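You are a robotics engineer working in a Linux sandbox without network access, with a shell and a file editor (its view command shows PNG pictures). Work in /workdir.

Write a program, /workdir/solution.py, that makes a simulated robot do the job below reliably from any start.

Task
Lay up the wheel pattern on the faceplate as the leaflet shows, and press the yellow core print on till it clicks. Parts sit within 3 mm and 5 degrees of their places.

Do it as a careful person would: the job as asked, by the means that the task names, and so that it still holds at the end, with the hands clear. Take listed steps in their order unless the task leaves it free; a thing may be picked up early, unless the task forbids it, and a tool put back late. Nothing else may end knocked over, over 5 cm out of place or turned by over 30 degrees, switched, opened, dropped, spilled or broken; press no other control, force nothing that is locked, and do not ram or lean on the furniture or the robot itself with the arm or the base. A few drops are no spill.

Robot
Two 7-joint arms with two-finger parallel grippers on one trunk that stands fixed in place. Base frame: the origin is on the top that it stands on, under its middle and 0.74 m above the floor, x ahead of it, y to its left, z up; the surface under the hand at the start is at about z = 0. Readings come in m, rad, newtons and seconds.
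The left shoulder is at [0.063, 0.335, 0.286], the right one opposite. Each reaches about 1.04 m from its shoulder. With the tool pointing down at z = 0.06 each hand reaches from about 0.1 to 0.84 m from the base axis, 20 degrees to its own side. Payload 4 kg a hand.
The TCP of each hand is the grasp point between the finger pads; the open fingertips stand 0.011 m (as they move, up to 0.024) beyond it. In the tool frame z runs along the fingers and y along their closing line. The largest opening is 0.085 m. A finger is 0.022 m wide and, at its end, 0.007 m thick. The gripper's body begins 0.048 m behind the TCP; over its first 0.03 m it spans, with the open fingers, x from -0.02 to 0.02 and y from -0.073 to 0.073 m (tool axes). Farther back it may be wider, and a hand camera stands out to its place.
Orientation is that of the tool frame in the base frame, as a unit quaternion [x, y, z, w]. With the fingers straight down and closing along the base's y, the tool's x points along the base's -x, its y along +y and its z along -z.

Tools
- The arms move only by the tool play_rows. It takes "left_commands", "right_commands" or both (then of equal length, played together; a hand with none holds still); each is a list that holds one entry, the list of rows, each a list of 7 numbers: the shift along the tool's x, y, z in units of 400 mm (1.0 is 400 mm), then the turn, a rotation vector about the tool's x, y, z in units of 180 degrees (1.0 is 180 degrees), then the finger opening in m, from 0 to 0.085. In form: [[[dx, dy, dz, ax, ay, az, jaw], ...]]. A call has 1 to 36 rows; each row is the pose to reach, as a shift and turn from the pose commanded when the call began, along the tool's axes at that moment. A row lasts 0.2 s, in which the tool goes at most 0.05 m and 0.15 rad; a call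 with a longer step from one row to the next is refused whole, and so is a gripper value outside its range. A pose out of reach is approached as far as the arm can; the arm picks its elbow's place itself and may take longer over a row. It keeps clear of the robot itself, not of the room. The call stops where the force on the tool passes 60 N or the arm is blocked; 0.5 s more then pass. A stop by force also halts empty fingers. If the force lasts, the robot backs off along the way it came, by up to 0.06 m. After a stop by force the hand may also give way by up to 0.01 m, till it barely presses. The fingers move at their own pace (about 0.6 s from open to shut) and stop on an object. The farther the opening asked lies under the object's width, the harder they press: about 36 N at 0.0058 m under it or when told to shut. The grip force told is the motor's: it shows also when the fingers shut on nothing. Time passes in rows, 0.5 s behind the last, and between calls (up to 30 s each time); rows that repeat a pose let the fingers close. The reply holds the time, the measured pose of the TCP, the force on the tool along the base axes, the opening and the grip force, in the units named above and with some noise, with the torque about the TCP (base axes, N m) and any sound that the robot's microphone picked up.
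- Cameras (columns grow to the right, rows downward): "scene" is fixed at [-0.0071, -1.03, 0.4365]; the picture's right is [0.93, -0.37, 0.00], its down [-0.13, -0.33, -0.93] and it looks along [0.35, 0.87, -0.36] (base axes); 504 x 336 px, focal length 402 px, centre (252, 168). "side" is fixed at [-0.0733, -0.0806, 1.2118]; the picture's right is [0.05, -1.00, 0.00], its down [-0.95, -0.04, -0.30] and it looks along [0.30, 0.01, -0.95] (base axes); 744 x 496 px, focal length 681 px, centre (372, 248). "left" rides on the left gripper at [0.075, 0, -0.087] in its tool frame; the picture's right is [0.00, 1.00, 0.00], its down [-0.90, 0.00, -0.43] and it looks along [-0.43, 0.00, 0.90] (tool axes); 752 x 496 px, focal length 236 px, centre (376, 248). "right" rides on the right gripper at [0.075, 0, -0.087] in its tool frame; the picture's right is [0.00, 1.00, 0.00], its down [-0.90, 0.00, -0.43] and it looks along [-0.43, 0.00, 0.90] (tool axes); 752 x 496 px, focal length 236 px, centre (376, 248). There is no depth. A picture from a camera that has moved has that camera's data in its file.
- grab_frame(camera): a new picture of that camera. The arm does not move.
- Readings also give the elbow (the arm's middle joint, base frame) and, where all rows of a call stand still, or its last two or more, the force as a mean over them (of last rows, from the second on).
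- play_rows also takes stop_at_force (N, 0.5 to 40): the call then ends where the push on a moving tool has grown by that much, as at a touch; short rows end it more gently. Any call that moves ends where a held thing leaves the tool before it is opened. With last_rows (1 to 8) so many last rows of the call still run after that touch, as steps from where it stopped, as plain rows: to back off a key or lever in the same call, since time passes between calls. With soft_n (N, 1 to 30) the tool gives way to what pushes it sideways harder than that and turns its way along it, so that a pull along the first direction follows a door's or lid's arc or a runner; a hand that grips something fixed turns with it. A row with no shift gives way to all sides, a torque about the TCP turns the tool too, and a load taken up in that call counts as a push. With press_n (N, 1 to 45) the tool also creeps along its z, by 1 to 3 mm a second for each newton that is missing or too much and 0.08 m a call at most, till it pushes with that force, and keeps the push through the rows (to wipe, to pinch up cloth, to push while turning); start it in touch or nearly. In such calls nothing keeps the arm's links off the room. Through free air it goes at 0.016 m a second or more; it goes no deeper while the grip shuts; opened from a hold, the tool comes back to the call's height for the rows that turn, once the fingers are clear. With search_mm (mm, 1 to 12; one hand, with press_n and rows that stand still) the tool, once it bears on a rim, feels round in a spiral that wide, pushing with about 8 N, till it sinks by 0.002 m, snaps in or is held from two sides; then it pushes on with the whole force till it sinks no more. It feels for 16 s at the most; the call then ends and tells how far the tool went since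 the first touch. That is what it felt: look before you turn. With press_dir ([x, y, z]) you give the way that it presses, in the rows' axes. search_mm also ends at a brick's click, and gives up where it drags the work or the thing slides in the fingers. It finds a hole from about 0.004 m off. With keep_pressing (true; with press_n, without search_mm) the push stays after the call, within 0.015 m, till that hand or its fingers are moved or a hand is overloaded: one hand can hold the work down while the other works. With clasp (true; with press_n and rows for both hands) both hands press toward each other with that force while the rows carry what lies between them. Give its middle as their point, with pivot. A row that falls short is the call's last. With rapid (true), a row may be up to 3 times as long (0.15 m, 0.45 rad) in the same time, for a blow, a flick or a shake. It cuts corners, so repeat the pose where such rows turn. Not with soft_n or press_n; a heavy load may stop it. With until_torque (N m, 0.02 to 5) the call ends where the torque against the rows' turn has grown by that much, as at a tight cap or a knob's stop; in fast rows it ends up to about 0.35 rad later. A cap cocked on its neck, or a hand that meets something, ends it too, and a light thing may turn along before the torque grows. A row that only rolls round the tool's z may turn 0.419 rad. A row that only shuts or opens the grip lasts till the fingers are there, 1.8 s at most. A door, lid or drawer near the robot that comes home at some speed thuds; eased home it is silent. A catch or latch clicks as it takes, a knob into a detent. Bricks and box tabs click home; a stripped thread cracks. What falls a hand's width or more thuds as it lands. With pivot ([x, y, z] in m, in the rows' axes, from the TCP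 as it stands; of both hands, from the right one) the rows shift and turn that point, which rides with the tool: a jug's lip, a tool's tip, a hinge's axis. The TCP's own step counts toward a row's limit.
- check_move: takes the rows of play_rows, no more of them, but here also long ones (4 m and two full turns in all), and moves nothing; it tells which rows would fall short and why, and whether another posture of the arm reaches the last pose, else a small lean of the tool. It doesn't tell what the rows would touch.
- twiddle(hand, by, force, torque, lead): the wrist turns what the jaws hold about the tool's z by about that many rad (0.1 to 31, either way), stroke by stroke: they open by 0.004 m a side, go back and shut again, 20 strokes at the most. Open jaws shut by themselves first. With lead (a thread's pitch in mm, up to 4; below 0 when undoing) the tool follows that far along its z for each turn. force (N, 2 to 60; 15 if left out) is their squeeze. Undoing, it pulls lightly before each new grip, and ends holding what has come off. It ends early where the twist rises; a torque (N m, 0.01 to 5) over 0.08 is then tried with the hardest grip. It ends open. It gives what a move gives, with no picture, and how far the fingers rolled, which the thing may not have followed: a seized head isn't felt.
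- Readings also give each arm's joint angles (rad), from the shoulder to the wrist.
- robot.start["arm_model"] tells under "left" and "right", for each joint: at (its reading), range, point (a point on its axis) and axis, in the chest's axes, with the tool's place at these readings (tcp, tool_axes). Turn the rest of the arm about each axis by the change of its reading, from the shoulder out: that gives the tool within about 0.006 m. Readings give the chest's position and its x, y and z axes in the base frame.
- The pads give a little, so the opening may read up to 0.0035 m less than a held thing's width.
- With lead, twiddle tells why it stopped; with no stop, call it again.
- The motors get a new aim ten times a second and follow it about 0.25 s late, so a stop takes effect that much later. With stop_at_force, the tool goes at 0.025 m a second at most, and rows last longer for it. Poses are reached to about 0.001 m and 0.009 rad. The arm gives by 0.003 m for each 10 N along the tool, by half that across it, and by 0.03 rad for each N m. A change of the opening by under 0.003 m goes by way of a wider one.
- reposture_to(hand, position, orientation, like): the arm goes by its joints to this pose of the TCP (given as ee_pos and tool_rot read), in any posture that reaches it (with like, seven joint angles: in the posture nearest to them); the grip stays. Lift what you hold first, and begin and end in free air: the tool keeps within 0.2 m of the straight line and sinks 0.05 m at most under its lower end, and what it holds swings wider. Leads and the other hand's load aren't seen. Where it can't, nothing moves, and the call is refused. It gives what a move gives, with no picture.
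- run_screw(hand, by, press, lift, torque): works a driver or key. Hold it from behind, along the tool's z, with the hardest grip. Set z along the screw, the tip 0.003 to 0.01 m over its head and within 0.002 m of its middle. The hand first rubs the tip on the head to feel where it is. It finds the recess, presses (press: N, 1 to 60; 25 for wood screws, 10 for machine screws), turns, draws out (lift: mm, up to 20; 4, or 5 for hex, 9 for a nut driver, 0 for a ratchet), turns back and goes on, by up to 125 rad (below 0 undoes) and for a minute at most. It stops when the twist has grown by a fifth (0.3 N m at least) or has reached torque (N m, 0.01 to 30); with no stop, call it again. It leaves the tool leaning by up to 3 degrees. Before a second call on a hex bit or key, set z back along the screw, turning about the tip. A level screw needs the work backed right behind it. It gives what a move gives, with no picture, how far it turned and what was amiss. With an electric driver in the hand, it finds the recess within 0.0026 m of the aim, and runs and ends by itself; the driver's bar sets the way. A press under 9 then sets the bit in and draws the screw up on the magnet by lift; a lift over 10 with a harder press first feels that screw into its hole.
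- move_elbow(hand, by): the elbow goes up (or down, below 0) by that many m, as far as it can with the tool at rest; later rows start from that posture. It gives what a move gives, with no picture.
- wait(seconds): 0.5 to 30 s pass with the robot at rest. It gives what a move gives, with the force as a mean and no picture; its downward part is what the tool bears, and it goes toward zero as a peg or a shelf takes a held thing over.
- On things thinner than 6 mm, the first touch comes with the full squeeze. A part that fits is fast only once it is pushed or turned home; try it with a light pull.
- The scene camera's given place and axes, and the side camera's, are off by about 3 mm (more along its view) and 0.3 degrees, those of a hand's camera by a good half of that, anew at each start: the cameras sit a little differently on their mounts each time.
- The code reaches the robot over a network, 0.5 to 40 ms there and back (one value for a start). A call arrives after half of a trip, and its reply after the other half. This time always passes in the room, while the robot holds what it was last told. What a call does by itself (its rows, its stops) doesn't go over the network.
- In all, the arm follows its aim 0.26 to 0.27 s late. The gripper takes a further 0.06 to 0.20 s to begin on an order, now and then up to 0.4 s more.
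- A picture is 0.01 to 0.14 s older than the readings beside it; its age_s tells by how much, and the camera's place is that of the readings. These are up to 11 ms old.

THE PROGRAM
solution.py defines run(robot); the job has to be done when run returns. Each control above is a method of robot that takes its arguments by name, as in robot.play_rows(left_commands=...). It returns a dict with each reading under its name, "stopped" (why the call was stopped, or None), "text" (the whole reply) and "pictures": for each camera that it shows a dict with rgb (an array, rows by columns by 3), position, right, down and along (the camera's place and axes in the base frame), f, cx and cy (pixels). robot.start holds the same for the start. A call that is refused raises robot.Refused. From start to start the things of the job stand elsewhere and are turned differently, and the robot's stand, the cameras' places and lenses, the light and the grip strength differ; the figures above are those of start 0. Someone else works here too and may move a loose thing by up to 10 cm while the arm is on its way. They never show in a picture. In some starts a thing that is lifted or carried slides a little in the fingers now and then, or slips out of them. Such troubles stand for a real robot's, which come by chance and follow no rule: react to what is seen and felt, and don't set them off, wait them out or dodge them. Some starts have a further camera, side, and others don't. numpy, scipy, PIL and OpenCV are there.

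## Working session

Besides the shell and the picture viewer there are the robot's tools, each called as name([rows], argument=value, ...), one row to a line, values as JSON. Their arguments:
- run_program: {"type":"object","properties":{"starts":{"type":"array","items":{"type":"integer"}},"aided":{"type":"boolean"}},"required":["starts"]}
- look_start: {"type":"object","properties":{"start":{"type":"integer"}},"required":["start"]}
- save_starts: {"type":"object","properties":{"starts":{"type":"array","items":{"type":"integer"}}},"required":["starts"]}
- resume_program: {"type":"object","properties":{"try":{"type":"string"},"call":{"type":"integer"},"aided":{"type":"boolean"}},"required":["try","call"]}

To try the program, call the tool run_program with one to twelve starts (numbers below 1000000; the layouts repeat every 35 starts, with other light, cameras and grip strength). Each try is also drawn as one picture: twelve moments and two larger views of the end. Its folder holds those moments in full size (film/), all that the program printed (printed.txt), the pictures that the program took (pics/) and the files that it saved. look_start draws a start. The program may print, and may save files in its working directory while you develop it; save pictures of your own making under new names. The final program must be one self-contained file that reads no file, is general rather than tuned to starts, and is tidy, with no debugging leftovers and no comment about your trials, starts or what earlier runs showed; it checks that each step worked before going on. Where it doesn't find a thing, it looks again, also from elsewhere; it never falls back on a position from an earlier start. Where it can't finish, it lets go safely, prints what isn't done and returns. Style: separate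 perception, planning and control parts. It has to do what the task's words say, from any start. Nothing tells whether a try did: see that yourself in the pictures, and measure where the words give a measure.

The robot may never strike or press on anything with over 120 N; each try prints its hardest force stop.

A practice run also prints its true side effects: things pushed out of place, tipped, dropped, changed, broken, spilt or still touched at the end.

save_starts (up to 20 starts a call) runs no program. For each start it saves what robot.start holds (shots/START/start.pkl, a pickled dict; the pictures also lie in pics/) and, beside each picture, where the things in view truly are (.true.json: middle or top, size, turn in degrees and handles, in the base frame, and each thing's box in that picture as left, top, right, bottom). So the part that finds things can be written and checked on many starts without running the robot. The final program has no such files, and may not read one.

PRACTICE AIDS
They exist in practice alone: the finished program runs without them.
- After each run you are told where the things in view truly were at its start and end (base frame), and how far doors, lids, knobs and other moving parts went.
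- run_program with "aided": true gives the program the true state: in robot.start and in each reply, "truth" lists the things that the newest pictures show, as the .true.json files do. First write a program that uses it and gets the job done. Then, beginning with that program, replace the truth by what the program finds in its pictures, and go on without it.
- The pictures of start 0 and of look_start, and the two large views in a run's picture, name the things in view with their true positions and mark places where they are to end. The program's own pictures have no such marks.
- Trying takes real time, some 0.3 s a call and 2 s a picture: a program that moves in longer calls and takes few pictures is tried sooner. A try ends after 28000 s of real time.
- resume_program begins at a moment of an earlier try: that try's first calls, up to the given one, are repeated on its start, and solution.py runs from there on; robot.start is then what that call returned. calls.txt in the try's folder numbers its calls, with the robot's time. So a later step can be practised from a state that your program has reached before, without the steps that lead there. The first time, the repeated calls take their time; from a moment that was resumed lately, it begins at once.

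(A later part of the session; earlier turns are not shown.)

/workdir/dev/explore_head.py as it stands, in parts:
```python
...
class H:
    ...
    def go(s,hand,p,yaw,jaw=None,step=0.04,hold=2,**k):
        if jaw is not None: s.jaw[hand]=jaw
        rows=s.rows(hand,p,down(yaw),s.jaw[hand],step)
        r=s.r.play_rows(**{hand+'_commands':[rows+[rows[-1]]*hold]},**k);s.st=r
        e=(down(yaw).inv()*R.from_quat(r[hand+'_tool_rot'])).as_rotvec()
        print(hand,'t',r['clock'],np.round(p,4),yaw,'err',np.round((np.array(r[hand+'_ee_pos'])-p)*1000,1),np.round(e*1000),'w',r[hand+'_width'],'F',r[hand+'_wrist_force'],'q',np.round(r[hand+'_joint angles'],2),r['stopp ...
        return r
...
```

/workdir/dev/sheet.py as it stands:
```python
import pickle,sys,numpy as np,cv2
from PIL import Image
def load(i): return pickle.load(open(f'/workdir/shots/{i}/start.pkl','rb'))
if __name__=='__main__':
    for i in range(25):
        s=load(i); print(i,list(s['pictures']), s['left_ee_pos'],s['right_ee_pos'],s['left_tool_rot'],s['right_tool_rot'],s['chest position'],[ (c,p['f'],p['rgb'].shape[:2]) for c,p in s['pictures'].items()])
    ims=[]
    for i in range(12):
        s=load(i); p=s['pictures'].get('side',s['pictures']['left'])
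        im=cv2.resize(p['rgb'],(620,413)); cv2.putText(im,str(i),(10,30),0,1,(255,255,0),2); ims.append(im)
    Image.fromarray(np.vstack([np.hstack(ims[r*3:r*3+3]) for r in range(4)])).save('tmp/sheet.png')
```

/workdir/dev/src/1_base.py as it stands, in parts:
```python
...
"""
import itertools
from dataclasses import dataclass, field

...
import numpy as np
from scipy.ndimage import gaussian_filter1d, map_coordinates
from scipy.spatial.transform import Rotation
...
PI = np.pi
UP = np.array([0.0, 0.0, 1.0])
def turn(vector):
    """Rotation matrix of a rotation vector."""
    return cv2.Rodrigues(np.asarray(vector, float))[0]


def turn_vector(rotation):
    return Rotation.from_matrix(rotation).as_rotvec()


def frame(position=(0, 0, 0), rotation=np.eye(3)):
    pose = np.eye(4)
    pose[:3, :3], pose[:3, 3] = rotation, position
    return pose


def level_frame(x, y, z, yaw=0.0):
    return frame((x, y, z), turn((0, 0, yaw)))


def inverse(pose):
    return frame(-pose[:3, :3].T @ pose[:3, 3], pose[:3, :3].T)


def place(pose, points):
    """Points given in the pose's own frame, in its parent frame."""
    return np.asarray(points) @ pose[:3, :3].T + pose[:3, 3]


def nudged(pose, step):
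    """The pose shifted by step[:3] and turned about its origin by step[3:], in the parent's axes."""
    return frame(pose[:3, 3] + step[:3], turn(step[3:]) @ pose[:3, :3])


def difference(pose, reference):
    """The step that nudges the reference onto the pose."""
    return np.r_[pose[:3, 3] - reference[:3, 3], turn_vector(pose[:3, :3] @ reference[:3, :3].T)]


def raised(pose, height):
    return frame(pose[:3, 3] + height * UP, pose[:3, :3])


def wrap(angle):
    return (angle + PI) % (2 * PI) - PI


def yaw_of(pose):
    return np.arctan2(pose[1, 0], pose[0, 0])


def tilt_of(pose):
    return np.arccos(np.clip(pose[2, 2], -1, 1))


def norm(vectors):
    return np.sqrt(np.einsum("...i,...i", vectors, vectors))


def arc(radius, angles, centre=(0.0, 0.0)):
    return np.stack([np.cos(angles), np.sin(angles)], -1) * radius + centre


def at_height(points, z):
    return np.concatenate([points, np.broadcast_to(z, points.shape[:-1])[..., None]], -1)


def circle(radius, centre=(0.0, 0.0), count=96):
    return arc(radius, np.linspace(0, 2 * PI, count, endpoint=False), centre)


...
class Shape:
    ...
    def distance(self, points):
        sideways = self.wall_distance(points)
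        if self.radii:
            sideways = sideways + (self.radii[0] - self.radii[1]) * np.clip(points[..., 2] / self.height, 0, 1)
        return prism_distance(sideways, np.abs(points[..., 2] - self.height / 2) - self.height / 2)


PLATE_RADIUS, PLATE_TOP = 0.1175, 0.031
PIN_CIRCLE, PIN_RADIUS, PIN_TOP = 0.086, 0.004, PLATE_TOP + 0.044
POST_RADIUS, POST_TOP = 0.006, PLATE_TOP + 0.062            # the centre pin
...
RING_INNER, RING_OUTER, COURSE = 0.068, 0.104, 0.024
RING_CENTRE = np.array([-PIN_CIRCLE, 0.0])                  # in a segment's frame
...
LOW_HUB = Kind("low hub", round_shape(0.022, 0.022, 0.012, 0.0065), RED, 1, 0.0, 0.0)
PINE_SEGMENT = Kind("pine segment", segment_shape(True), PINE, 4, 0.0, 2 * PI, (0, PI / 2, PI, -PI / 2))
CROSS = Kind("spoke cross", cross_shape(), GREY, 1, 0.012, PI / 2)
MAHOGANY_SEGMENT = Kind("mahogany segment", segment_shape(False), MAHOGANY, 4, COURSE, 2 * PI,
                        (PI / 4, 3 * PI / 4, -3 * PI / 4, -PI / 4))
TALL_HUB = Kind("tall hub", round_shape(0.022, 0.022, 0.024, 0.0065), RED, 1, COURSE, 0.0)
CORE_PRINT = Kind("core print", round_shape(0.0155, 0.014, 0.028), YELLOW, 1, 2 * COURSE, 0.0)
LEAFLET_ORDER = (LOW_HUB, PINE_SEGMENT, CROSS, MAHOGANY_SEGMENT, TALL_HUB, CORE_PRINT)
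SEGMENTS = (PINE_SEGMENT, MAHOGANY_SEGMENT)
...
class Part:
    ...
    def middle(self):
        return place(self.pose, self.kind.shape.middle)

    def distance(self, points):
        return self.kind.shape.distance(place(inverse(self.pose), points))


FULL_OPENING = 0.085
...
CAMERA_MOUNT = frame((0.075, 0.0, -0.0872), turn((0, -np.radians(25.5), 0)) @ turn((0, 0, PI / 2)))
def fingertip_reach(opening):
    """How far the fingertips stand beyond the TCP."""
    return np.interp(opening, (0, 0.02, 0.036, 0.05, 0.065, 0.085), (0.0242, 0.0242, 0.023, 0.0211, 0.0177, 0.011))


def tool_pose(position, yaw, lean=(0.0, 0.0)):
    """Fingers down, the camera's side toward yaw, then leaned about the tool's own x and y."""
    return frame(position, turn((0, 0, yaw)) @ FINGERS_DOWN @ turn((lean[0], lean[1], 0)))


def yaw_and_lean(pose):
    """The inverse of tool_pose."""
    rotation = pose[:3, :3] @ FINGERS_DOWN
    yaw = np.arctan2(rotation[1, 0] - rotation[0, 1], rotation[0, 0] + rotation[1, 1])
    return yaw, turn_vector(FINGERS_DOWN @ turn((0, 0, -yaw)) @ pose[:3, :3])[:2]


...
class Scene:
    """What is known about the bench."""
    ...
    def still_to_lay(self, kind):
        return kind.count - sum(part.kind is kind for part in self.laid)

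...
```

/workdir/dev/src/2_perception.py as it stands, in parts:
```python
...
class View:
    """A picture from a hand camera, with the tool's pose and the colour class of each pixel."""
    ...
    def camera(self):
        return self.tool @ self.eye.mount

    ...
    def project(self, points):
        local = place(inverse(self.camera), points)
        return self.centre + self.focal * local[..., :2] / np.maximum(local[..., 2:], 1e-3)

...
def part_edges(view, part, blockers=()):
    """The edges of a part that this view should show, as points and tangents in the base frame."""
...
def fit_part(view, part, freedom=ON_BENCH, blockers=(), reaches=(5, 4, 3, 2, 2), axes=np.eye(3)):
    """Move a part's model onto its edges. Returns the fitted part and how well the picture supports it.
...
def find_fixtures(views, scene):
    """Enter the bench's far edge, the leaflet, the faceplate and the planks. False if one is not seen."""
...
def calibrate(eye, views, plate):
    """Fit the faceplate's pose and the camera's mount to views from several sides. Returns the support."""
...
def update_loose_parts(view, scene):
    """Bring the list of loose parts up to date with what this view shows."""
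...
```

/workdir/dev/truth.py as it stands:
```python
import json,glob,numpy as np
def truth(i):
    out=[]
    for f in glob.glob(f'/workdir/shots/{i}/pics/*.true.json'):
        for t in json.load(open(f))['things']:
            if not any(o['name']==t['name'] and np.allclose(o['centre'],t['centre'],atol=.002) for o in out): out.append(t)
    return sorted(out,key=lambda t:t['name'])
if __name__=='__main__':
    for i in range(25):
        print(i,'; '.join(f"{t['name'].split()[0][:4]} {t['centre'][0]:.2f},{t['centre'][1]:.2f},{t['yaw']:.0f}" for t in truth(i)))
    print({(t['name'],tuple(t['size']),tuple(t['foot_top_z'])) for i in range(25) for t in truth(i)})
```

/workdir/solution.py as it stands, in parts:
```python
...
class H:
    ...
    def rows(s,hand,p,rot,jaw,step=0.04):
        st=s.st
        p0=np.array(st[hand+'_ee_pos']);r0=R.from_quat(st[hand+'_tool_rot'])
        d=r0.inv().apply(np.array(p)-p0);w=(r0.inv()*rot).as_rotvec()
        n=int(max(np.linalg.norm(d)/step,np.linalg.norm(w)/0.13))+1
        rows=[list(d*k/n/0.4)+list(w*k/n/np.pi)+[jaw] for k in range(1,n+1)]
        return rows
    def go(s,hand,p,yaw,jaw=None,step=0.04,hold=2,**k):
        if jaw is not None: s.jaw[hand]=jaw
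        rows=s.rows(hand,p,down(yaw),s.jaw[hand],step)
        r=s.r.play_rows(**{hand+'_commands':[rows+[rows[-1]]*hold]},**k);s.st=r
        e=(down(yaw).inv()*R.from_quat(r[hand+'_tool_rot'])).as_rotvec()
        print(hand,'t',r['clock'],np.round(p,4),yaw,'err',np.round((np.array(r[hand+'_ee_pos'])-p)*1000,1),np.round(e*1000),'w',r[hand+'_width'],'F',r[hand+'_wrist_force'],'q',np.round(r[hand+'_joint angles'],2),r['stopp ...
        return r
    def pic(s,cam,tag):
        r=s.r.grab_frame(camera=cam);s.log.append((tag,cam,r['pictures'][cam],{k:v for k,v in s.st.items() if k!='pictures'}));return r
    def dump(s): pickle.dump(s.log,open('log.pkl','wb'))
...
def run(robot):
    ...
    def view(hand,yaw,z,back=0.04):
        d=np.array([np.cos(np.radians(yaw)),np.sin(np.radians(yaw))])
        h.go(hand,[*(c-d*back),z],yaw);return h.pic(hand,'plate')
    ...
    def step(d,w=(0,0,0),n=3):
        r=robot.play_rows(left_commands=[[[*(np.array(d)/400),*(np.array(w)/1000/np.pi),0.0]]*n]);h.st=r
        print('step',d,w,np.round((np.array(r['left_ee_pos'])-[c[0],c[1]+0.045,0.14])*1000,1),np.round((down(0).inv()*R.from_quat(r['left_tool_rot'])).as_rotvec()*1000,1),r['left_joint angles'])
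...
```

```bash
cd /workdir; cat > dev/src/3_planning.py <<'E'
# ======================================================================================
# Planning
# ======================================================================================

SIDES = {"left": 1, "right": -1}                            # with the sign of the outward azimuth
WRIST = np.array([0.0, 0.0, -0.31])                         # the wrist's centre in the tool frame
WRIST_NEAREST, WRIST_FARTHEST = 0.255, 0.715                # from the shoulder
TWIST_LIMIT, AZIMUTH_LIMIT = np.radians(150), np.radians(125)
HOVER = 0.05                                                # over a part, to look before gripping it
APPROACH_PLAY, RELEASE_PLAY = 0.016, 0.009                  # how much wider than the part the fingers open
ROUTE_MARGIN, PARTS_TOP = 0.02, 0.028


# ---- the arm's reach

def to_polar(pose, shoulder):
    """The wrist's azimuth and radius about the shoulder, the tool's twist against the arm, its lean and height."""
    x, y, _ = place(pose, WRIST) - shoulder
    yaw, lean = yaw_and_lean(pose)
    return np.array([np.arctan2(y, x), np.hypot(x, y), wrap(yaw - np.arctan2(y, x)), *lean, pose[2, 3]])


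def from_polar(polar, shoulder):
    azimuth, radius, twist, *lean, height = polar
    pose = tool_pose((0.0, 0.0, height), azimuth + twist, lean)
    pose[:2, 3] = arc(radius, azimuth, shoulder[:2]) - (pose[:3, :3] @ WRIST)[:2]
    return pose


def strain(poses, shoulder):
    """How awkward each tool pose is for the arm; infinite where it is out of reach."""
    wrists = poses[:, :3, 3] + poses[:, :3, :3] @ WRIST - shoulder
    azimuths, reaches = np.arctan2(wrists[:, 1], wrists[:, 0]), norm(wrists)
    twists = wrap(np.arctan2(poses[:, 1, 0] + poses[:, 0, 1], poses[:, 0, 0] - poses[:, 1, 1]) - azimuths)
    spare = np.minimum.reduce([reaches - WRIST_NEAREST, WRIST_FARTHEST - reaches, norm(wrists[:, :2]) - 0.2,
                               0.3 * (AZIMUTH_LIMIT - np.abs(azimuths))])
    inward = np.maximum(-azimuths * np.sign(shoulder[1]) - 1.2, 0)
    cost = 0.4 * (twists / TWIST_LIMIT) ** 4 + 0.6 * np.exp(-np.abs(spare) / 0.02) + 0.5 * reaches + 2 * inward
    return np.where((spare > 0) & (np.abs(twists) < TWIST_LIMIT), cost, np.inf)


# ---- clearance

@functools.cache
def hand_body(opening):
    """Balls that stand for the hand, as rows of x, y, z and radius in the tool frame."""
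    half, tip = opening / 2, fingertip_reach(opening)
    sections = np.array([                                   # z, half the width in x, inner y, outer y
        (-0.1, 0.028, 0.0, 0.062), (-0.078, 0.02, 0.0, 0.0635 + 0.25 * half),
        (-0.048, 0.02, 0.55 * half, 0.055 + 0.35 * half), (tip - 0.037, 0.018, half, half + 0.03),
        (tip - 0.026, 0.0135, half, half + 0.016), (tip - 0.018, 0.011, half, half + 0.008),
        (tip, 0.011, half, half + 0.007)])
    balls = []
    for z in np.r_[tip - np.array([0, 0.006, 0.012, 0.018, 0.025, 0.032, 0.039]), np.linspace(-0.034, -0.1, 6)]:
        width, inner, outer = (np.interp(z, sections[:, 0], column) for column in sections.T[1:])
        xs, ys = np.linspace(-width, width, 4), np.linspace(inner, outer, 2 + int((outer - inner) / 0.013))
        balls += [(x, side * y, z, 0.0) for x in xs for y in ys for side in (-1, 1)
                  if abs(x) == width or y in (inner, outer)]
    balls += [(x, y, -0.053, 0.005) for x in (-0.015, -0.005, 0.005, 0.015) for y in np.linspace(-0.025, 0.025, 6)]
    balls += [(0.0, 0.0, z, 0.05) for z in np.linspace(-0.125, -0.33, 9)]
    balls += [(0.075, 0.0, -0.09, 0.024), (0.052, 0.0, -0.11, 0.022)]                   # the hand camera
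    balls += [(0.055, y, -0.16, 0.028) for y in (-0.027, 0.0, 0.027)]                   # the wrist's camera
    return np.array(balls)


def body_holding(opening, kind, held):
    """The hand's body with a part, whose pose in the tool frame is held."""
    return np.vstack([hand_body(opening), at_height(place(held, kind.shape.corners), 0.0)])


def clearance(scene, poses, body, ignore=(), floor=-0.01):
    """For each tool pose, the smallest gap between the body and the scene or a level floor."""
    points = poses[:, None, :3, 3] + body[:, :3] @ poses[:, :3, :3].transpose(0, 2, 1)
    return (np.minimum(scene.distance(points, ignore), points[..., 2] - floor) - body[:, 3]).min(1)


def routes(scene, side, start, goal, body, ignore=(), stay_low=False):
    """Clear ways for the tool from start to goal, as lists of poses, the best first.

    The wrist swings about the shoulder, on a plain or a bulging arc, and rises only as far as it must.
    """
    shoulder = scene.shoulders[side]
    first, last = to_polar(start, shoulder), to_polar(goal, shoulder)
    count = int(max(np.abs(last - first) / (0.06, 0.03, 0.13, 0.1, 0.1, 0.04))) + 3
    shares = np.linspace(0, 1, count)
    end_gaps = clearance(scene, np.array([start, goal]), body, ignore, PARTS_TOP)

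    def way(bulge):
        polars = first + np.outer(shares, last - first)
        polars[:, 1] += bulge * np.sin(PI * shares)
        if stay_low:
            polars[:, 5] = min(first[5], last[5])
        poses = np.array([from_polar(polar, shoulder) for polar in polars])
        travelled = np.r_[0, np.cumsum(norm(np.diff(poses[:, :2, 3], axis=0)) + 0.002)]
        needed = np.minimum(np.minimum(end_gaps[0] + 0.2 * travelled, end_gaps[1] + 0.2 * (travelled[-1] - travelled)),
                            ROUTE_MARGIN) - 0.001
        blocked = np.full(count, True)
        while blocked.any() and poses[:, 2, 3].max() < 0.42:
            blocked[blocked] = clearance(scene, poses[blocked], body, ignore, PARTS_TOP) < needed[blocked]
            poses[blocked, 2, 3] += 0.01 + 0.1 * poses[blocked, 2, 3]
        heights = maximum_filter1d(poses[:, 2, 3], 3) if stay_low else poses[:, 2, 3]
        poses[:, 2, 3] = np.minimum(np.maximum.accumulate(heights), np.maximum.accumulate(heights[::-1])[::-1])
        reachable = np.isfinite(strain(poses, shoulder))
        if blocked.any() or not (reachable.all() or not reachable[0] and reachable[reachable.argmax():].all()):
            return None
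        return poses[:, 2, 3].max() - max(first[5], last[5]), [*poses, goal]

    detours = []
    for bulge in (0.0, -0.04, 0.04, -0.09, 0.09, -0.15, 0.15, -0.22):
        found = way(bulge)
        if found and found[0] < 0.05:
            yield found[1]
        elif found:
            detours.append(found)
    yield from (poses for _, poses in sorted(detours, key=lambda found: found[0]))


# ---- grips

@dataclass(eq=False)
class Grip:
    tool: np.ndarray        # the tool's pose in the part's frame
    width: float
    cost: float


@functools.cache
def grips_for(kind):
    """Ways to hold a part: across a segment, on the cross's middle or an arm, or across a round part."""
    if kind in SEGMENTS:
        spots = [(arc(PIN_CIRCLE, angle, RING_CENTRE), angle + side * PI / 2, RING_OUTER - RING_INNER, 3 * abs(angle))
                 for angle in np.radians([0, -12, 12, -23, 23, -34, 34]) for side in (-1, 1)]
    elif kind is CROSS:
        spots = [((0.0, 0.0), PI / 4, 0.046, 0.0)] + [((0.037, 0.0), yaw, 0.017, 2.0) for yaw in (0.0, PI)]
    else:
        spots = [((0.0, 0.0), 0.0, 2 * kind.shape.radii[0], 0.0)]
    gap = 0.002 if kind.shape.height < 0.02 else 0.004 if kind in SEGMENTS else 0.007    # fingertips over the underside
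    grips = []
    for (centre, yaw, width, cost), lean in itertools.product(spots, np.radians([0, 10, 20, 30, 40, -10, -20, -30])):
        tool = tool_pose((*centre, (gap + kind.shape.height) / 2), yaw, (0.0, lean))
        lowest = fingertip_reach(width) * np.cos(lean) + 0.011 * abs(np.sin(lean))
        tool[:3, 3] -= tool[:3, 2] * (gap + lowest - tool[2, 3]) / np.cos(lean)
        grips.append(Grip(tool, width, cost + (1.5 if lean > 0 else -3) * lean))
    return grips


def same_poses(kind, pose):
    """The poses in which the part looks as it does in this one."""
    return [pose @ level_frame(0, 0, 0, yaw) for yaw in np.arange(0, 2 * PI - 1e-6, kind.symmetry or PI / 12)]


def free_seats(scene, kind):
    """The poses on the faceplate where a part of this kind is still wanted."""
    seats = [scene.plate @ level_frame(0, 0, kind.level, angle) for angle in kind.seat_angles]
    if kind in SEGMENTS:
        seats = [seat @ level_frame(PIN_CIRCLE, 0, 0) for seat in seats]
    return [seat for seat in seats
            if not any(part.kind is kind and norm(part.pose[:3, 3] - seat[:3, 3]) < 0.03 for part in scene.laid)]


@dataclass(eq=False)
class Stance:
    """A hand at a part, about to grip it or to let it go."""
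    side: str
    grip: Grip
    part: Part
    pose: np.ndarray        # the part's
    play: float
    cost: float = 0.0

    @property
    def tool(self):
        return self.pose @ self.grip.tool

    @property
    def opening(self):
        return self.grip.width + self.play


def workable(scene, stances):
    """The stances that are in reach and clear of the scene, with their costs."""
    kept = []
    for (side, opening, part), group in itertools.groupby(stances, lambda s: (s.side, s.opening, s.part)):
        group = list(group)
        tools = np.array([stance.tool for stance in group])
        above = nudged_up(tools, HOVER)
        costs = (strain(tools, scene.shoulders[side]) + strain(above, scene.shoulders[side])) / 2
        for poses in (tools, above):
            live = np.isfinite(costs)
            gaps = clearance(scene, poses[live], hand_body(opening), [part])
            costs[live] += np.where(gaps > 0.002, 2 * np.exp(-np.abs(gaps) / 0.004), np.inf)
        kept += [replace(stance, cost=cost) for stance, cost in zip(group, costs) if np.isfinite(cost)]
    return kept


def nudged_up(poses, height):
    poses = poses.copy()
    poses[:, 2, 3] += height
    return poses


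def stances_at(scene, part, poses, play, holds=None):
    """Workable stances at a part in any of these poses. holds limits the pairs of side and grip."""
    holds = holds or list(itertools.product(SIDES, grips_for(part.kind)))
    poses = [same for pose in poses for same in same_poses(part.kind, pose)]
    return workable(scene, [Stance(side, grip, part, pose, play) for side, grip in holds for pose in poses])


def holds_of(stances):
    return list(dict.fromkeys((stance.side, stance.grip) for stance in stances))


def pair_up(picks, puts, busy_side=None):
    """Transfers as (cost, pick, put), each with one hand and one grip, the cheapest first."""
    by_hold = {}
    for put in puts:
        by_hold.setdefault((put.side, put.grip), []).append(put)
    pairs = [(pick.cost + put.cost + pick.grip.cost + 0.1 * (pick.side != busy_side)
              + 0.04 * abs(wrap(yaw_of(put.pose) - yaw_of(pick.pose))), pick, put)
             for pick in picks for put in by_hold.get((pick.side, pick.grip), ())]
    return sorted(pairs, key=lambda pair: pair[0])


def resting_poses(scene, part):
    """Free places on the bench where a part can wait for another grip, the roomiest for both arms first."""
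    spots = at_height(np.mgrid[0.15:0.65:0.04, -0.6:0.61:0.04].reshape(2, -1).T, 0.012)
    room = np.minimum(scene.distance(spots, [part]), 0.07)
    stretch = np.max([np.abs(norm(spots[:, :2] - shoulder[:2]) - 0.45) for shoulder in scene.shoulders.values()], 0)
    for spot in spots[np.argsort(stretch - 5 * room)]:
        for yaw in np.arange(0, part.kind.symmetry or 1e-3, PI / 6):
            pose = level_frame(spot[0], spot[1], 0.0, yaw)
            if scene.distance(place(pose, part.kind.shape.corners), [part]).min() > 0.025:
                yield pose


def transfers(scene, kind, busy_side):
    """Ways to bring a part of this kind nearer its seat, as chains of stances, the best first.

    A chain is a pick and a put on the seat or, where no grip suits both, a pick and a put
    on the bench, followed by the pick and put that will finish it.
    """
    parts = [part for part in scene.loose if part.kind is kind]
    picks = [stance for part in parts for stance in stances_at(scene, part, [part.pose], APPROACH_PLAY)]
    seats = stances_at(scene, Part(kind, scene.plate), free_seats(scene, kind), RELEASE_PLAY)
    direct = pair_up(picks, seats, busy_side)
    yield from (pair[1:] for pair in direct if pair[0] < 4.5)
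    chains = [(cost - 2.5, pick, put) for cost, pick, put in direct if cost >= 4.5]
    for part in parts if seats else ():
        own = [pick for pick in picks if pick.part is part]
        for pose in itertools.islice(resting_poses(scene, part), 60 if own else 0):
            puts = stances_at(scene, part, [pose], RELEASE_PLAY, holds_of(own))
            onward = pair_up(stances_at(scene, part, [pose], APPROACH_PLAY, holds_of(seats)) if puts else [], seats)
            chains += [(first[0] + second[0], *first[1:], *second[1:])
                       for first in pair_up(own, puts)[:6] for second in onward[:6]]
    yield from (chain[1:] for chain in sorted(chains, key=lambda chain: chain[0]))


# ---- places to look from

def station(scene, side, outward, twist=0.0):
    """A high tool pose that overlooks the bench; outward is the arm's azimuth toward its own side."""
    return from_polar((SIDES[side] * outward, 0.37, twist, 0.0, 0.2, 0.35), scene.shoulders[side])


def viewpoints(scene, side, target, distance, twists):
    """Tool poses whose camera sees the target from this distance, with about these twists; the best first."""
    offset = target - scene.shoulders[side]
    sight = CAMERA_MOUNT[:3, 3] + distance * np.array([-0.15, 0.0, 0.99])
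    leans = list(itertools.product(np.radians([0, -12, 12, -24, 24]), repeat=2))
    poses = np.array([tool_pose((0, 0, 0), np.arctan2(offset[1], offset[0]) + twist, lean)
                      for twist in twists for lean in leans])
    poses[:, :3, 3] = target - poses[:, :3, :3] @ sight
    costs = strain(poses, scene.shoulders[side]) + 2 * np.arccos(np.clip(-poses[:, 2, 2], -1, 1))
    costs[clearance(scene, poses, hand_body(FULL_OPENING), floor=PARTS_TOP) < ROUTE_MARGIN] = np.inf
    return [poses[k] for k in np.argsort(costs) if np.isfinite(costs[k])]
E
sed -i 's/^import itertools$/import functools\nimport itertools/; s/from dataclasses import dataclass, field/from dataclasses import dataclass, field, replace/; s/from scipy.ndimage import gaussian_filter1d, map_coordinates/from scipy.ndimage import gaussian_filter1d, map_coordinates, maximum_filter1d/' dev/src/1_base.py
cat > dev/lib.py <<'E'
import glob,sys
sys.path.insert(0,'/workdir/dev')
SRC='\n\n'.join(open(f).read() for f in sorted(glob.glob('/workdir/dev/src/*.py')))
open('/workdir/tmp/all.py','w').write(SRC)
exec(compile(SRC,'/workdir/tmp/all.py','exec'))
from truth import truth
from sheet import load
import util,time,pickle,json
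np.set_printoptions(suppress=True,precision=4,linewidth=170)
NAME={'notched pine segment':PINE_SEGMENT,'mahogany segment':MAHOGANY_SEGMENT,'spoke cross':CROSS,'low hub':LOW_HUB,'tall hub':TALL_HUB,'core print':CORE_PRINT}
PAL=np.array([(60,90,200),(160,160,160),(240,210,120),(130,60,30),(255,0,0),(255,255,0),(0,200,0),(0,0,0)],np.uint8)
PLATES={0:(.35,-.1),1:(.35,-.2),2:(.35,0),3:(.25,0.05),4:(.35,.2),5:(.35,0),6:(.25,.3),7:(.35,.1),8:(.35,.05),9:(.35,0),10:(.35,-.2),11:(.35,0),12:(.3,.15),13:(.35,.2),14:(.35,-.3),15:(.35,.1),16:(.35,.1),17:(.35,0),18:(.35,.2),19:(.35,0),20:(.35,.1),21:(.35,.05),22:(.35,.05),23:(.35,0),24:(.35,-.2)}
def true_part(t):
    k=NAME[t['name']]; R=turn((0,0,np.radians(t['yaw'])))
    return Part(k,frame(np.array(t['centre'])-R@k.shape.middle,R))
def true_scene(i):
    T=truth(i);L=[t for t in T if t['name']=='leaflet'][0]
    sc=Scene({'left':np.array([.06,.33,.286]),'right':np.array([.06,-.33,.286])})
    sc.plate=level_frame(*PLATES[i],PLATE_TOP); sc.wall=PLATES[i][0]+.428
    sc.leaflet=level_frame(*L['centre'][:2],0,np.radians(L['yaw']+90))@level_frame(-.093,0,0)
    sc.planks=[(level_frame(*t['centre'][:2],0,np.radians(t['yaw'])),.135,.04) for t in T if 'plank' in t['name']]
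    sc.loose=[true_part(t) for t in T if t['name'] in NAME]
    return sc
def overlay(view,parts,im=None,col=(0,255,0)):
    im=view.rgb.astype(np.uint8).copy() if im is None else im
    for p in parts:
        for u in view.project(part_edges(view,p)[0]): cv2.circle(im,tuple(np.int32(np.clip(u,-9,999)+.5)),0,col,-1)
    return im
E
cat > dev/t_plan.py <<'E'
from lib import *
for i in map(int,sys.argv[1:]) if sys.argv[1:] else range(25):
    sc=true_scene(i);side=None;t0=time.time();out=[]
    for kind in LEAFLET_ORDER:
        while sc.still_to_lay(kind):
            ch=next(transfers(sc,kind,side),None)
            if ch is None: out.append(kind.name[:4]+' NONE');sc.laid.append(Part(kind,free_seats(sc,kind)[0]));continue
            pick,put=ch[:2];side=pick.side
            body=body_holding(pick.grip.width,kind,inverse(pick.grip.tool))
            r=next(routes(sc,side,raised(pick.tool,HOVER),raised(put.tool,HOVER if len(ch)>2 else (PIN_TOP if kind in SEGMENTS else POST_TOP)+.025-put.pose[2,3]),body,[pick.part],True),None)
            lean=np.degrees(yaw_and_lean(pick.tool)[1][1])
            out.append(f"{kind.name[:4]}:{side[0]}{'*' if len(ch)>2 else ''} {pick.cost+put.cost+pick.grip.cost:.1f}"+(f" L{lean:.0f}" if abs(lean)>1 else '')+(' NOROUTE' if r is None else f" h{max(p[2,3] for p in r):.2f}" if max(p[2,3] for p in r)>.17 else ''))
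            sc.loose.remove(pick.part)
            (sc.loose if len(ch)>2 else sc.laid).append(Part(kind,put.pose))
    print(i,round(time.time()-t0),' | '.join(out),flush=True)
E
cd dev; time python t_plan.py
```

```text
0 10 low :r 1.3 | pine:r 1.1 | pine:r 1.0 | pine:l 1.1 | pine:r 1.4 | spok:l 0.9 | maho:r 0.8 | maho:r 0.9 | maho:l 1.3 L10 | maho:r 1.5 L10 | tall:l 1.0 | core:r 0.7
1 9 low :r 1.3 | pine:r 1.0 | pine:r 1.0 | pine:r 1.0 | pine:l 1.6 | spok:l 0.9 | maho:r 0.9 | maho:r 0.9 | maho:r 1.4 L-10 | maho:r 2.0 L-20 | tall:r 0.6 | core:r 0.7
2 9 low :l 1.9 L10 | pine:l 1.0 | pine:r 1.1 | pine:r 1.3 | pine:l 1.2 | spok:l 1.6 L-10 | maho:r 0.8 | maho:r 0.9 | maho:r 0.9 | maho:r 2.0 | tall:l 0.9 | core:l 0.8
3 10 low :l 2.3 L30 | pine:l 1.0 | pine:r 1.4 | pine:r 2.0 | pine:l 2.1 | spok:l 0.9 h0.18 | maho:l 0.9 | maho:r 0.8 | maho:r 0.9 | maho:l 1.2 | tall:l 1.1 L10 | core:l 1.0
4 8 low :l 1.8 | pine:l 1.0 | pine:l 1.2 | pine:l 1.3 | pine:l 2.8 L30 | spok:l 0.8 | maho:l 0.9 | maho:l 1.0 | maho:l 1.3 | maho:l 1.5 | tall:r 0.7 | core:r 0.9
5 8 low :r 1.4 | pine:r 1.1 | pine:r 1.2 | pine:r 1.7 | pine:r 2.1 L10 | spok:l 1.2 | maho:r 0.9 | maho:l 1.0 | maho:l 1.4 | maho:r 2.0 L-20 | tall:r 0.7 | core:l 1.4
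6 8 low :r 1.6 | pine:l 1.1 | pine:l 1.6 L-10 | pine:l 1.9 L-10 | pine:l 4.0 L-30 | spok:l 1.7 L-10 | maho:l 1.0 | maho:l 1.0 | maho:r 2.6 L10 NOROUTE | maho:l 2.7 L-30 | tall:r 1.0 | core:r 1.1
7 9 low :r 1.4 | pine:l 1.0 | pine:l 1.2 | pine:r 2.1 L30 | pine:r 2.1 | spok:l 0.9 | maho:l 0.9 | maho:l 0.9 | maho:r 1.0 | maho:r 1.2 | tall:l 1.6 L30 | core:r 0.8
8 11 low :r 1.4 | pine:l 1.1 | pine:l 1.1 | pine:l 1.5 L10 | pine:r 1.7 | spok:l 1.1 | maho:l 0.9 | maho:r 0.9 | maho:r 0.9 | maho:r 1.1 | tall:r 1.2 L-10 | core:l 1.1
9 10 low :r 1.3 | pine:r 1.1 | pine:l 1.0 | pine:l 1.1 | pine:r 1.8 | spok:l 0.9 | maho:r 0.9 | maho:r 1.0 | maho:l 1.7 L10 | maho:r 2.4 L-10 | tall:r 0.7 | core:l 1.1
10 9 low :l 2.5 L40 | pine:r 1.0 | pine:r 1.0 | pine:r 1.1 | pine:r 2.5 h0.19 | spok:l 1.0 | maho:r 0.9 | maho:r 0.8 | maho:r 0.9 | maho:r 1.7 L-10 | tall:r 0.6 | core:r 0.8
11 10 low :r 1.4 | pine:r 1.1 | pine:l 1.0 | pine:l 1.1 | pine:l 1.3 | spok:l 0.9 | maho:l 1.0 | maho:r 0.9 | maho:r 1.0 | maho:l 1.5 | tall:r 0.6 | core:l 1.2 L10
12 9 low :l 1.3 | pine:l 1.0 | pine:l 1.0 | pine:r 1.9 | pine:l 2.2 L-20 | spok:l 0.9 | maho:l 0.8 | maho:l 1.0 | maho:r 0.9 | maho:l 3.3 L20 | tall:l 0.9 | core:l 0.8
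13 9 low :r 1.4 | pine:l 1.0 | pine:l 1.1 | pine:l 1.3 | pine:r 1.7 L10 | spok:l 0.9 | maho:l 0.8 | maho:l 0.9 | maho:l 1.2 | maho:l 1.5 | tall:r 0.8 | core:r 0.9
14 7 low :r 1.4 | pine:r 1.0 | pine:r 1.0 | pine:r 1.8 | pine:l 1.9 | spok:r 1.0 | maho:r 0.9 | maho:r 1.0 | maho:r 1.0 | maho:r 1.9 L-20 | tall:r 0.9 | core:r 0.7
15 8 low :r 1.3 | pine:l 1.0 | pine:l 1.0 | pine:r 1.6 | pine:r 2.8 L-20 | spok:l 0.8 | maho:r 0.9 | maho:r 1.3 L10 | maho:l 1.4 L10 | maho:l 2.5 | tall:l 0.7 | core:l 0.9
16 10 low :r 1.4 | pine:l 1.0 | pine:l 1.1 | pine:r 1.3 | pine:l 1.6 L-10 | spok:l 0.8 | maho:l 0.9 | maho:l 1.0 | maho:r 1.0 | maho:l 1.2 | tall:r 0.7 | core:r 0.8
17 10 low :r 1.5 | pine:r 1.1 | pine:l 1.0 | pine:r 1.3 | pine:l 1.6 | spok:l 1.4 L-10 | maho:l 1.0 | maho:r 0.9 | maho:r 0.9 | maho:l 3.0 | tall:l 1.2 | core:r 0.7
18 9 low :l 1.9 | pine:l 1.0 | pine:l 1.2 | pine:l 1.7 | pine:r 2.0 L20 | spok:l 0.9 | maho:l 0.9 | maho:l 1.0 | maho:l 1.0 | maho:l 1.2 | tall:r 0.8 | core:r 0.8
19 10 low :l 1.5 | pine:l 1.1 | pine:l 1.1 | pine:r 1.4 | pine:r 1.4 | spok:l 0.9 | maho:r 0.9 | maho:r 0.9 | maho:r 1.0 | maho:l 1.4 | tall:r 0.7 | core:r 1.4 L-10 h0.19
20 10 low :l 1.4 | pine:l 1.1 | pine:l 1.1 | pine:l 1.2 | pine:r 1.4 | spok:l 0.8 | maho:l 0.9 | maho:l 0.9 | maho:l 1.1 | maho:r 1.1 | tall:r 0.7 | core:r 1.3 L20 h0.19
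21 10 low :r 1.4 | pine:l 1.0 | pine:l 1.1 | pine:r 1.4 | pine:r 1.8 L20 | spok:l 0.9 | maho:r 0.9 | maho:r 0.9 | maho:r 0.9 | maho:r 4.2 | tall:l 0.9 | core:l 0.8
22 12 low :r 1.3 | pine:r 1.2 | pine:l 1.2 | pine:l 1.0 | pine:l 1.3 | spok:l 0.9 | maho:l 1.0 | maho:r 1.0 | maho:r 1.2 | maho:l 1.3 | tall:r 0.7 | core:r 0.8
23 10 low :r 1.4 | pine:l 1.0 | pine:l 1.1 | pine:r 1.1 | pine:r 1.6 L10 | spok:l 0.9 | maho:r 0.9 | maho:r 0.9 | maho:r 1.3 L10 | maho:l 1.4 L10 | tall:r 0.7 | core:l 1.2
24 13 low :r 1.3 | pine:r 1.0 | pine:r 1.2 | pine:l 1.6 L10 | pine:l 6.3 L40 | spok:l 1.0 | maho:r 0.8 | maho:r 0.8 | maho:r 0.9 | maho:l 1.6 L10 | tall:r 0.7 | core:r 0.7
real	3m59.083s
user	4m17.545s
sys	0m11.589s
```

```bash
cd /workdir; python - <<'E'
p='dev/src/3_planning.py'; s=open(p).read()
a=s.index('def workable('); b=s.index('def stances_at(')
s=s[:a]+'''def workable(scene, stances):
    """The stances that are in reach and clear of the scene, with their costs."""
    kept = []
    for (side, opening, part), group in itertools.groupby(stances, lambda s: (s.side, s.opening, s.part)):
        group = list(group)
        tools = np.array([stance.tool for stance in group])
        costs = sum(strain(raised(tools, height), scene.shoulders[side]) for height in (0.0, HOVER)) / 2
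        for height, least, weight in ((0.0, 0.0015, 0.0), (0.008, 0.003, 3.0), (HOVER, 0.003, 3.0)):
            live = np.isfinite(costs)
            gaps = clearance(scene, raised(tools[live], height), hand_body(opening), [part])
            costs[live] += np.where(gaps > least, weight * np.exp(-np.abs(gaps) / 0.004), np.inf)
        kept += [replace(stance, cost=cost) for stance, cost in zip(group, costs) if np.isfinite(cost)]
    return kept


'''+s[b:]
open(p,'w').write(s)
p='dev/src/1_base.py'; s=open(p).read()
s=s.replace('''def raised(pose, height):
    return frame(pose[:3, 3] + height * UP, pose[:3, :3])
''','''def raised(pose, height):
    """A pose, or a stack of poses, moved straight up."""
    return pose + height * np.outer((0, 0, 1, 0), (0, 0, 0, 1))
''')
open(p,'w').write(s)
E
cat > dev/src/4_control.py <<'E'
# ======================================================================================
# Control
# ======================================================================================

ROWS_PER_CALL = 36
ROW_SHIFT, ROW_TURN = 0.035, 0.13                           # the longest step in one row
SQUEEZE = 0.01                                              # how far under a part's width the fingers are asked


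def in_steps(start, poses, shift=ROW_SHIFT):
    """The way from start through the poses, cut into steps that fit a row."""
    steps = []
    for pose in poses:
        leg = difference(pose, start)
        count = int(np.ceil(max(norm(leg[:3]) / shift, norm(leg[3:]) / ROW_TURN) - 1e-4))
        steps += [nudged(start, leg * (k + 1) / count) for k in range(count)]
        start = pose
    return steps or [start]


class Hand:
    """One arm with its gripper and its camera.

    Rows count from the commanded pose, which the readings show only with the joints' rounding
    error. So the commanded pose, the aim, is reckoned along and drawn slowly toward the readings.
    """

    def __init__(self, robot, side):
        self.robot, self.side, self.eye = robot, side, Eye()
        self.reply = robot.start
        self.opening = FULL_OPENING
        self.clicked = False
        self._forget_aim()

    def reading(self, name):
        return np.asarray(self.reply[f"{self.side}_{name}"], float)

    @property
    def tool(self):
        return frame(self.reading("ee_pos"), Rotation.from_quat(self.reading("tool_rot")).as_matrix())

    @property
    def width(self):
        return float(self.reading("width"))

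    @property
    def shoulder(self):
        joints = self.robot.start["arm_model"][self.side]["point"]
        chest = frame(self.robot.start["chest position"], np.array(self.robot.start["chest axes"]).T)
        return place(chest, (joints[0][0], joints[0][1], joints[1][2]))

    def _forget_aim(self):
        self.aim, self.aim_doubt = self.tool, np.ones(6)

    def _settle_aim(self, goal):
        self.aim_doubt += np.repeat([0.02 + self.aim_doubt[3] * (norm(goal[:3, 3] - self.aim[:3, 3]) / 0.15) ** 2, 0.02], 3)
        self.aim = goal
        if norm(self.reading("wrist_force")) < 3:
            gain = self.aim_doubt / (self.aim_doubt + 1)
            self.aim = nudged(goal, gain * difference(self.tool, goal))
            self.aim_doubt *= 1 - gain

    def _commands(self, poses):
        steps = inverse(self.aim) @ np.array(poses)
        rows = [[*step[:3, 3] / 0.4, *turn_vector(step[:3, :3]) / PI, self.opening] for step in steps]
        return {f"{self.side}_commands": [np.round(rows, 6).tolist()]}

    def _play(self, poses, **options):
        self.reply = self.robot.play_rows(**self._commands(poses), **options)
        self.clicked |= "click" in self.reply["text"].lower()
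        fell_short = any("out of reach" in key for key in self.reply)
        if self.reply["stopped"] or fell_short or "press_n" in options or "soft_n" in options:
            self._forget_aim()
        else:
            self._settle_aim(poses[-1])
        return not (self.reply["stopped"] or fell_short)

    def can_follow(self, poses):
        sample = [poses[k] for k in np.unique(np.linspace(0, len(poses) - 1, ROWS_PER_CALL).astype(int))]
        try:
            return "every row is in reach" in self.robot.check_move(**self._commands(sample))["text"]
        except self.robot.Refused:
            return False

    def move(self, poses, shift=ROW_SHIFT, **options):
        """Move through the poses. False if the arm was stopped or fell short."""
        steps = in_steps(self.aim, poses, shift)
        steps.append(steps[-1])
        while steps:
            turns = [norm(difference(step, self.aim)[3:]) for step in steps[:ROWS_PER_CALL]]
            count = next((k for k, angle in enumerate(turns) if angle > 2.9), len(turns))
            if not self._play(steps[:count], **options):
                return False
            steps = steps[count:]
        return True

    def rise(self, height):
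        return self.move([raised(self.aim, height)], 0.015)

    def set_opening(self, opening):
        self.opening = float(np.clip(opening, 0, FULL_OPENING))
        self._play([self.aim] * 3)

    def grip(self, width):
        """Shut the fingers on a part of this width. False if they find none."""
        self.set_opening(width - SQUEEZE)
        return self.holds(width)

    def holds(self, width):
        return abs(self.width - width + 0.001) < 0.005

    def stand_up(self):
        """Bring the arm into its plain posture, elbow up, with the tool where it is."""
        azimuth, _, twist = to_polar(self.tool, self.shoulder)[:3]
        sense = np.sign(self.robot.start["arm_model"][self.side]["axis"][0][2])
        plain = np.array([sense * azimuth, 0.3, 0.0, 1.6, 0.0, 1.25, sense * twist])
        if np.abs(self.reading("joint angles") - plain)[::2].max() > 0.5:
            try:
                self.reply = self.robot.reposture_to(hand=self.side, position=self.reading("ee_pos").tolist(),
                                                     orientation=self.reading("tool_rot").tolist(), like=plain.tolist())
            except self.robot.Refused:
                return
            self._forget_aim()

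    def look(self):
        return View(self.robot.grab_frame(camera=self.side)["pictures"][self.side], self.eye, self.width)
E
cat > dev/src/5_job.py <<'E'
# ======================================================================================
# The job
# ======================================================================================

PARKED = np.radians(60)                                     # the azimuth at which an idle arm waits
SURVEY = np.radians([60, 10, -40])
IN_HAND = np.array([0.004, 0.001, 0.004, 0.02, 0.1, 0.05])  # how a part may sit off its grip, in the tool's axes
ON_SEAT = np.array([0.002, 0.002, 0.003, 0.04, 0.04, 0.04])


class Unfinished(Exception):
    """The job cannot go on."""


class Job:
    def __init__(self, robot):
        self.robot = robot
        self.hands = {side: Hand(robot, side) for side in SIDES}
        self.scene = Scene({side: hand.shoulder for side, hand in self.hands.items()})
        self.busy = None                                    # the hand that is not parked

    # ---- moving about

    def swing_to(self, hand, goal):
        """Move high over the bench, where nothing stands."""
        first, last = (to_polar(pose, hand.shoulder) for pose in (hand.aim, goal))
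        return hand.move([from_polar(polar, hand.shoulder) for polar in np.linspace(first, last, 12)[1:]])

    def checked_route(self, hand, goal, body, then=(), **options):
        ways = itertools.islice(routes(self.scene, hand.side, hand.aim, goal, body, **options), 4)
        return next((way for way in ways if hand.can_follow(way + list(then))), None)

    def travel(self, hand, goal):
        """Take the empty hand to a pose. False if there is no way or it was stopped."""
        way = self.checked_route(hand, goal, hand_body(max(hand.opening, round(hand.width, 2))))
        return way is not None and hand.move(way)

    def use(self, side):
        """Make room for a hand by parking the other one."""
        if self.busy and self.busy.side != side:
            self.park(self.busy)
        self.busy = self.hands[side]
        return self.busy

    def park(self, hand):
        twist = np.clip(to_polar(hand.aim, hand.shoulder)[2], -1.0, 1.0)
        goal = station(self.scene, hand.side, PARKED, twist)
        if not self.travel(hand, goal):
            hand.rise(max(goal[2, 3] - hand.aim[2, 3], 0))
            self.swing_to(hand, goal)
        hand.stand_up()
        self.busy = None

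    def look_from(self, hand, poses):
        """A view from the first of these poses that the hand gets to."""
        return next((hand.look() for pose in poses[:4] if self.travel(hand, pose)), None)

    # ---- getting to know the bench

    def survey(self):
        for hand in self.hands.values():
            self.swing_to(hand, station(self.scene, hand.side, PARKED, to_polar(hand.aim, hand.shoulder)[2]))
            hand.stand_up()
        views = []
        for twist in (0.0, 1.5, -1.5):
            for hand in self.hands.values():
                for outward in SURVEY[::-1]:
                    self.swing_to(hand, station(self.scene, hand.side, outward, twist))
                    views.append(hand.look())
            if find_fixtures(views, self.scene):
                break
        else:
            raise Unfinished("the faceplate or the leaflet is not to be seen")
        for side in self.hands:
            self.measure_plate(self.use(side))
        for view in views:
            update_loose_parts(view, self.scene)

    def measure_plate(self, hand):
        """Find the faceplate as this arm sees it, and calibrate the arm's camera on it."""
        views = []
        for twists in np.radians([(-80, -60), (0, 20, -20), (80, 60), (130, 110), (-130, -110)]):
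            views.append(self.look_from(hand, viewpoints(self.scene, hand.side, self.scene.plate[:3, 3], 0.21, twists)))
            views = [view for view in views if view]
            if len(views) >= 3 and calibrate(hand.eye, views, self.scene.plate) > 0.6:
                self.scene.plate = hand.eye.plate
                return
        raise Unfinished("the faceplate's pins could not be measured")

    def search(self, kind):
        """Look about until every part of this kind is known."""
        def missing():
            return sum(part.kind is kind for part in self.scene.loose) < self.scene.still_to_lay(kind)

        for twist, side, outward in itertools.product((1.5, -1.5, 0.0), SIDES, SURVEY):
            if not missing():
                return
            view = self.look_from(self.use(side), [station(self.scene, side, outward, twist)])
            if view:
                update_loose_parts(view, self.scene)

    # ---- one transfer

    def choose(self, kind):
        """The best transfer that the arms say they can do."""
        verdicts = {}

        def reachable(stance):
            if stance not in verdicts:
                hand = self.use(stance.side)
                verdicts[stance] = self.checked_route(hand, raised(stance.tool, 2 * HOVER), hand_body(stance.opening),
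                                                      then=[stance.tool]) is not None
            return verdicts[stance]

        for chain in transfers(self.scene, kind, self.busy and self.busy.side):
            if all(verdicts.get(stance, True) for stance in chain) and all(map(reachable, chain[::-1])):
                return chain
            if len(verdicts) > 60:
                break
        return None

    def pick_up(self, hand, pick):
        """Grip the part after a last look at it, and lift it. False if it is not in the hand."""
        hand.set_opening(pick.opening)
        if not self.travel(hand, raised(pick.tool, HOVER)):
            return False
        view = hand.look()
        update_loose_parts(view, self.scene)
        part = next((part for part in self.scene.loose if part.kind is pick.part.kind
                     and norm(part.middle - pick.part.middle) < 0.015), None)
        if part is None or part is pick.part:
            self.scene.loose = [other for other in self.scene.loose if other is not part]
            return False
        pose = min(same_poses(part.kind, part.pose), key=lambda pose: norm(difference(pose, pick.pose)[3:]))
        pick = replace(pick, part=part, pose=pose)
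        if not workable(self.scene, [pick]):
            return False
        hand.move([raised(pick.tool, HOVER), raised(pick.tool, part.kind.shape.height + 0.008)], 0.015)
        gripped = hand.move([pick.tool], 0.005, stop_at_force=8) and hand.grip(pick.grip.width)
        self.scene.loose.remove(part)
        if not gripped:
            hand.set_opening(pick.opening)
        hand.rise(HOVER)
        return gripped and hand.holds(pick.grip.width)

    def held_pose(self, hand, kind, expected):
        """The part's pose in the tool frame, from a picture."""
        view = hand.look()
        part, support = fit_part(view, Part(kind, view.tool @ expected), IN_HAND, reaches=(10, 7, 5, 3, 2, 2),
                                 axes=view.tool[:3, :3])
        return inverse(view.tool) @ part.pose

    def seat(self, hand, put):
        """Carry the held part to its seat and lower it onto the pins."""
        kind = put.part.kind
        target = hand.eye.plate @ inverse(self.scene.plate) @ put.pose
        over_pins = (PIN_TOP if kind in SEGMENTS else POST_TOP) - target[2, 3]
        held = inverse(put.grip.tool)
        way = self.checked_route(hand, raised(target @ inverse(held), over_pins + 0.025),
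                                 body_holding(put.grip.width, kind, held), stay_low=True)
        if way is None or not hand.move(way, 0.03) or not hand.holds(put.grip.width):
            return False
        for attempt in range(3):
            held = self.held_pose(hand, kind, held)
            goal = target @ inverse(held)
            hand.move([raised(goal, over_pins + 0.025), raised(goal, over_pins + 0.005)], 0.01)
            hand.move([raised(goal, -0.003)], 0.005, stop_at_force=35 if kind is CORE_PRINT else 10)
            if hand.tool[2, 3] - goal[2, 3] < 0.002:
                break
            hand.move([raised(goal, over_pins + 0.025)], 0.01)
        else:
            return False
        hand.set_opening(put.opening)
        hand.rise(over_pins + 0.015)
        view = hand.look()
        part, support = fit_part(view, Part(kind, target), ON_SEAT)
        self.scene.laid.append(Part(kind, put.pose))
        return True

    def lay(self, kind):
        for _ in range(4 * kind.count + 4):
            if not self.scene.still_to_lay(kind):
                return
            self.search(kind)
            chain = self.choose(kind)
            if chain is None:
                raise Unfinished(f"no grip reaches the {kind.name}")
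            pick, put = chain[:2]
            hand = self.use(pick.side)
            if self.pick_up(hand, pick) and not self.seat(hand, put):
                raise Unfinished(f"the {kind.name} does not go on")

    def run(self):
        try:
            self.survey()
            for kind in LEAFLET_ORDER:
                self.lay(kind)
            self.park(self.busy)
        except Unfinished as trouble:
            print("Not done:", trouble)


def run(robot):
    Job(robot).run()
E
cat > dev/hook.py <<'E'


# ---- development hook (not part of the final program)
import pickle as _pk, time as _tm, traceback as _tb, os as _os
_LOG = open("log.txt", "w")
_REC = []
def _say(*a):
    print(*a, file=_LOG, flush=True)
np.set_printoptions(suppress=True, precision=4, linewidth=200)
class _Rec:
    def __init__(s, r):
        s.r, s.start, s.Refused, s.n = r, r.start, r.Refused, 0
        _REC.append(("start", {}, s._slim(r.start)))
    def _slim(s, rep):
        rep = dict(rep)
        rep["pictures"] = {c: {**p, "rgb": cv2.imencode(".png", np.asarray(p["rgb"], np.uint8))[1]} for c, p in (rep.get("pictures") or {}).items()}
        return rep
    def __getattr__(s, name):
        def call(**k):
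            s.n += 1
            try:
                rep = getattr(s.r, name)(**k)
            except s.Refused as e:
                _say(s.n, name, "REFUSED", e); _REC.append((name, k, ("refused", str(e)))); raise
            _REC.append((name, k, s._slim(rep)))
            side = k.get("hand") or k.get("camera") or ("left" if "left_commands" in k else "right")
            opts = {a: b for a, b in k.items() if "commands" not in a and a not in ("hand", "camera", "position", "orientation", "like")}
            if name == "check_move":
                if "every row" not in rep["text"]: _say(" ", s.n, "check", side, rep["text"][:260])
            elif name == "grab_frame":
                _say(" ", s.n, "pic", side)
            else:
                known = ("ee_pos", "tool_rot", "force", "torque", "width", "joint angles", "elbow", "chest", "text", "clock", "pictures", "stopped", "truth")
                _say(" ", s.n, name[:4], side[0], len(k.get(side + "_commands", [[]])[0]), opts or "", "t", rep["clock"], rep[side + "_ee_pos"], "w", rep[side + "_width"], "F", rep[side + "_wrist_force"],
                     "q", np.round(rep[side + "_joint angles"], 1), (rep["stopped"] or "")[:110], {a: b for a, b in rep.items() if not any(x in a for x in known)} or "")
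            return rep
        return call
def _mm(step): return np.r_[step[:3] * 1000, np.degrees(step[3:])].round(1)
def _trace(owner, name, show):
    f = getattr(owner, name) if not isinstance(owner, dict) else owner[name]
    def g(*a, **k):
        t = _tm.process_time(); r = f(*a, **k)
        try: text = show(r, *a, **k)
        except Exception as e: text = "trace error " + repr(e)
        if text is not None: _say(f"{name} [{_tm.process_time() - t:.1f}s]", text)
        return r
    owner.__setitem__(name, g) if isinstance(owner, dict) else setattr(owner, name, g)
def _parts(ps): return "; ".join(f"{p.kind.name[:4]} {p.middle[0]:.3f},{p.middle[1]:.3f},{np.degrees(yaw_of(p.pose)):.0f}" + (f" z{p.middle[2]:.3f} tilt{np.degrees(tilt_of(p.pose)):.0f}" if tilt_of(p.pose) > .03 else "") for p in ps)
exec(open("/workdir/dev/traces.py").read()) if False else None
#TRACES#
def run(robot):
    try:
        Job(_Rec(robot)).run()
    except Exception:
        _say(_tb.format_exc()); print(_tb.format_exc()[-600:])
    finally:
        _pk.dump(_REC, open("rec.pkl", "wb"))
E
sed -i '/^exec(open("\/workdir\/dev\/traces.py")/d' dev/hook.py
cat > dev/traces.py <<'E'
_G = globals()
_trace(_G, "find_fixtures", lambda r, v, s: (r, s.wall, None if s.plate is None else s.plate[:3, 3], None if s.leaflet is None else s.leaflet[:2, 3], [(p[:2, 3], round(a, 2), round(b, 2)) for p, a, b in s.planks]))
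_trace(_G, "calibrate", lambda r, e, v, p: (round(r, 2), e.plate[:3, 3], np.degrees(yaw_of(e.plate)).round(2), _mm(difference(e.mount, CAMERA_MOUNT))))
_trace(_G, "update_loose_parts", lambda r, v, s: _parts(s.loose))
_trace(Job, "choose", lambda r, j, k: (k.name, r and [(s.side, round(s.cost, 1), s.tool[:3, 3].round(3), np.degrees(to_polar(s.tool, j.scene.shoulders[s.side])[2:5]).round()) for s in r], r and round(r[0].grip.cost, 1)))
_trace(Job, "pick_up", lambda r, *a: r)
_trace(Job, "seat", lambda r, *a: r)
_trace(_G, "fit_part", lambda r, v, p, f=ON_BENCH, *a, **k: None if f is ON_BENCH else (p.kind.name, "support", round(r[1], 2), _mm(difference(r[0].pose, p.pose))))
E
cat > dev/build.py <<'E'
import glob,sys
src='\n\n'.join(open(f).read() for f in sorted(glob.glob('/workdir/dev/src/*.py')))
if 'final' not in sys.argv: src+=open('/workdir/dev/hook.py').read().replace('#TRACES#',open('/workdir/dev/traces.py').read())
compile(src,'s','exec')
open('/workdir/solution.py','w').write(src)
print(len(src.splitlines()),'lines')
E
python dev/build.py
```

```text
1473 lines
```

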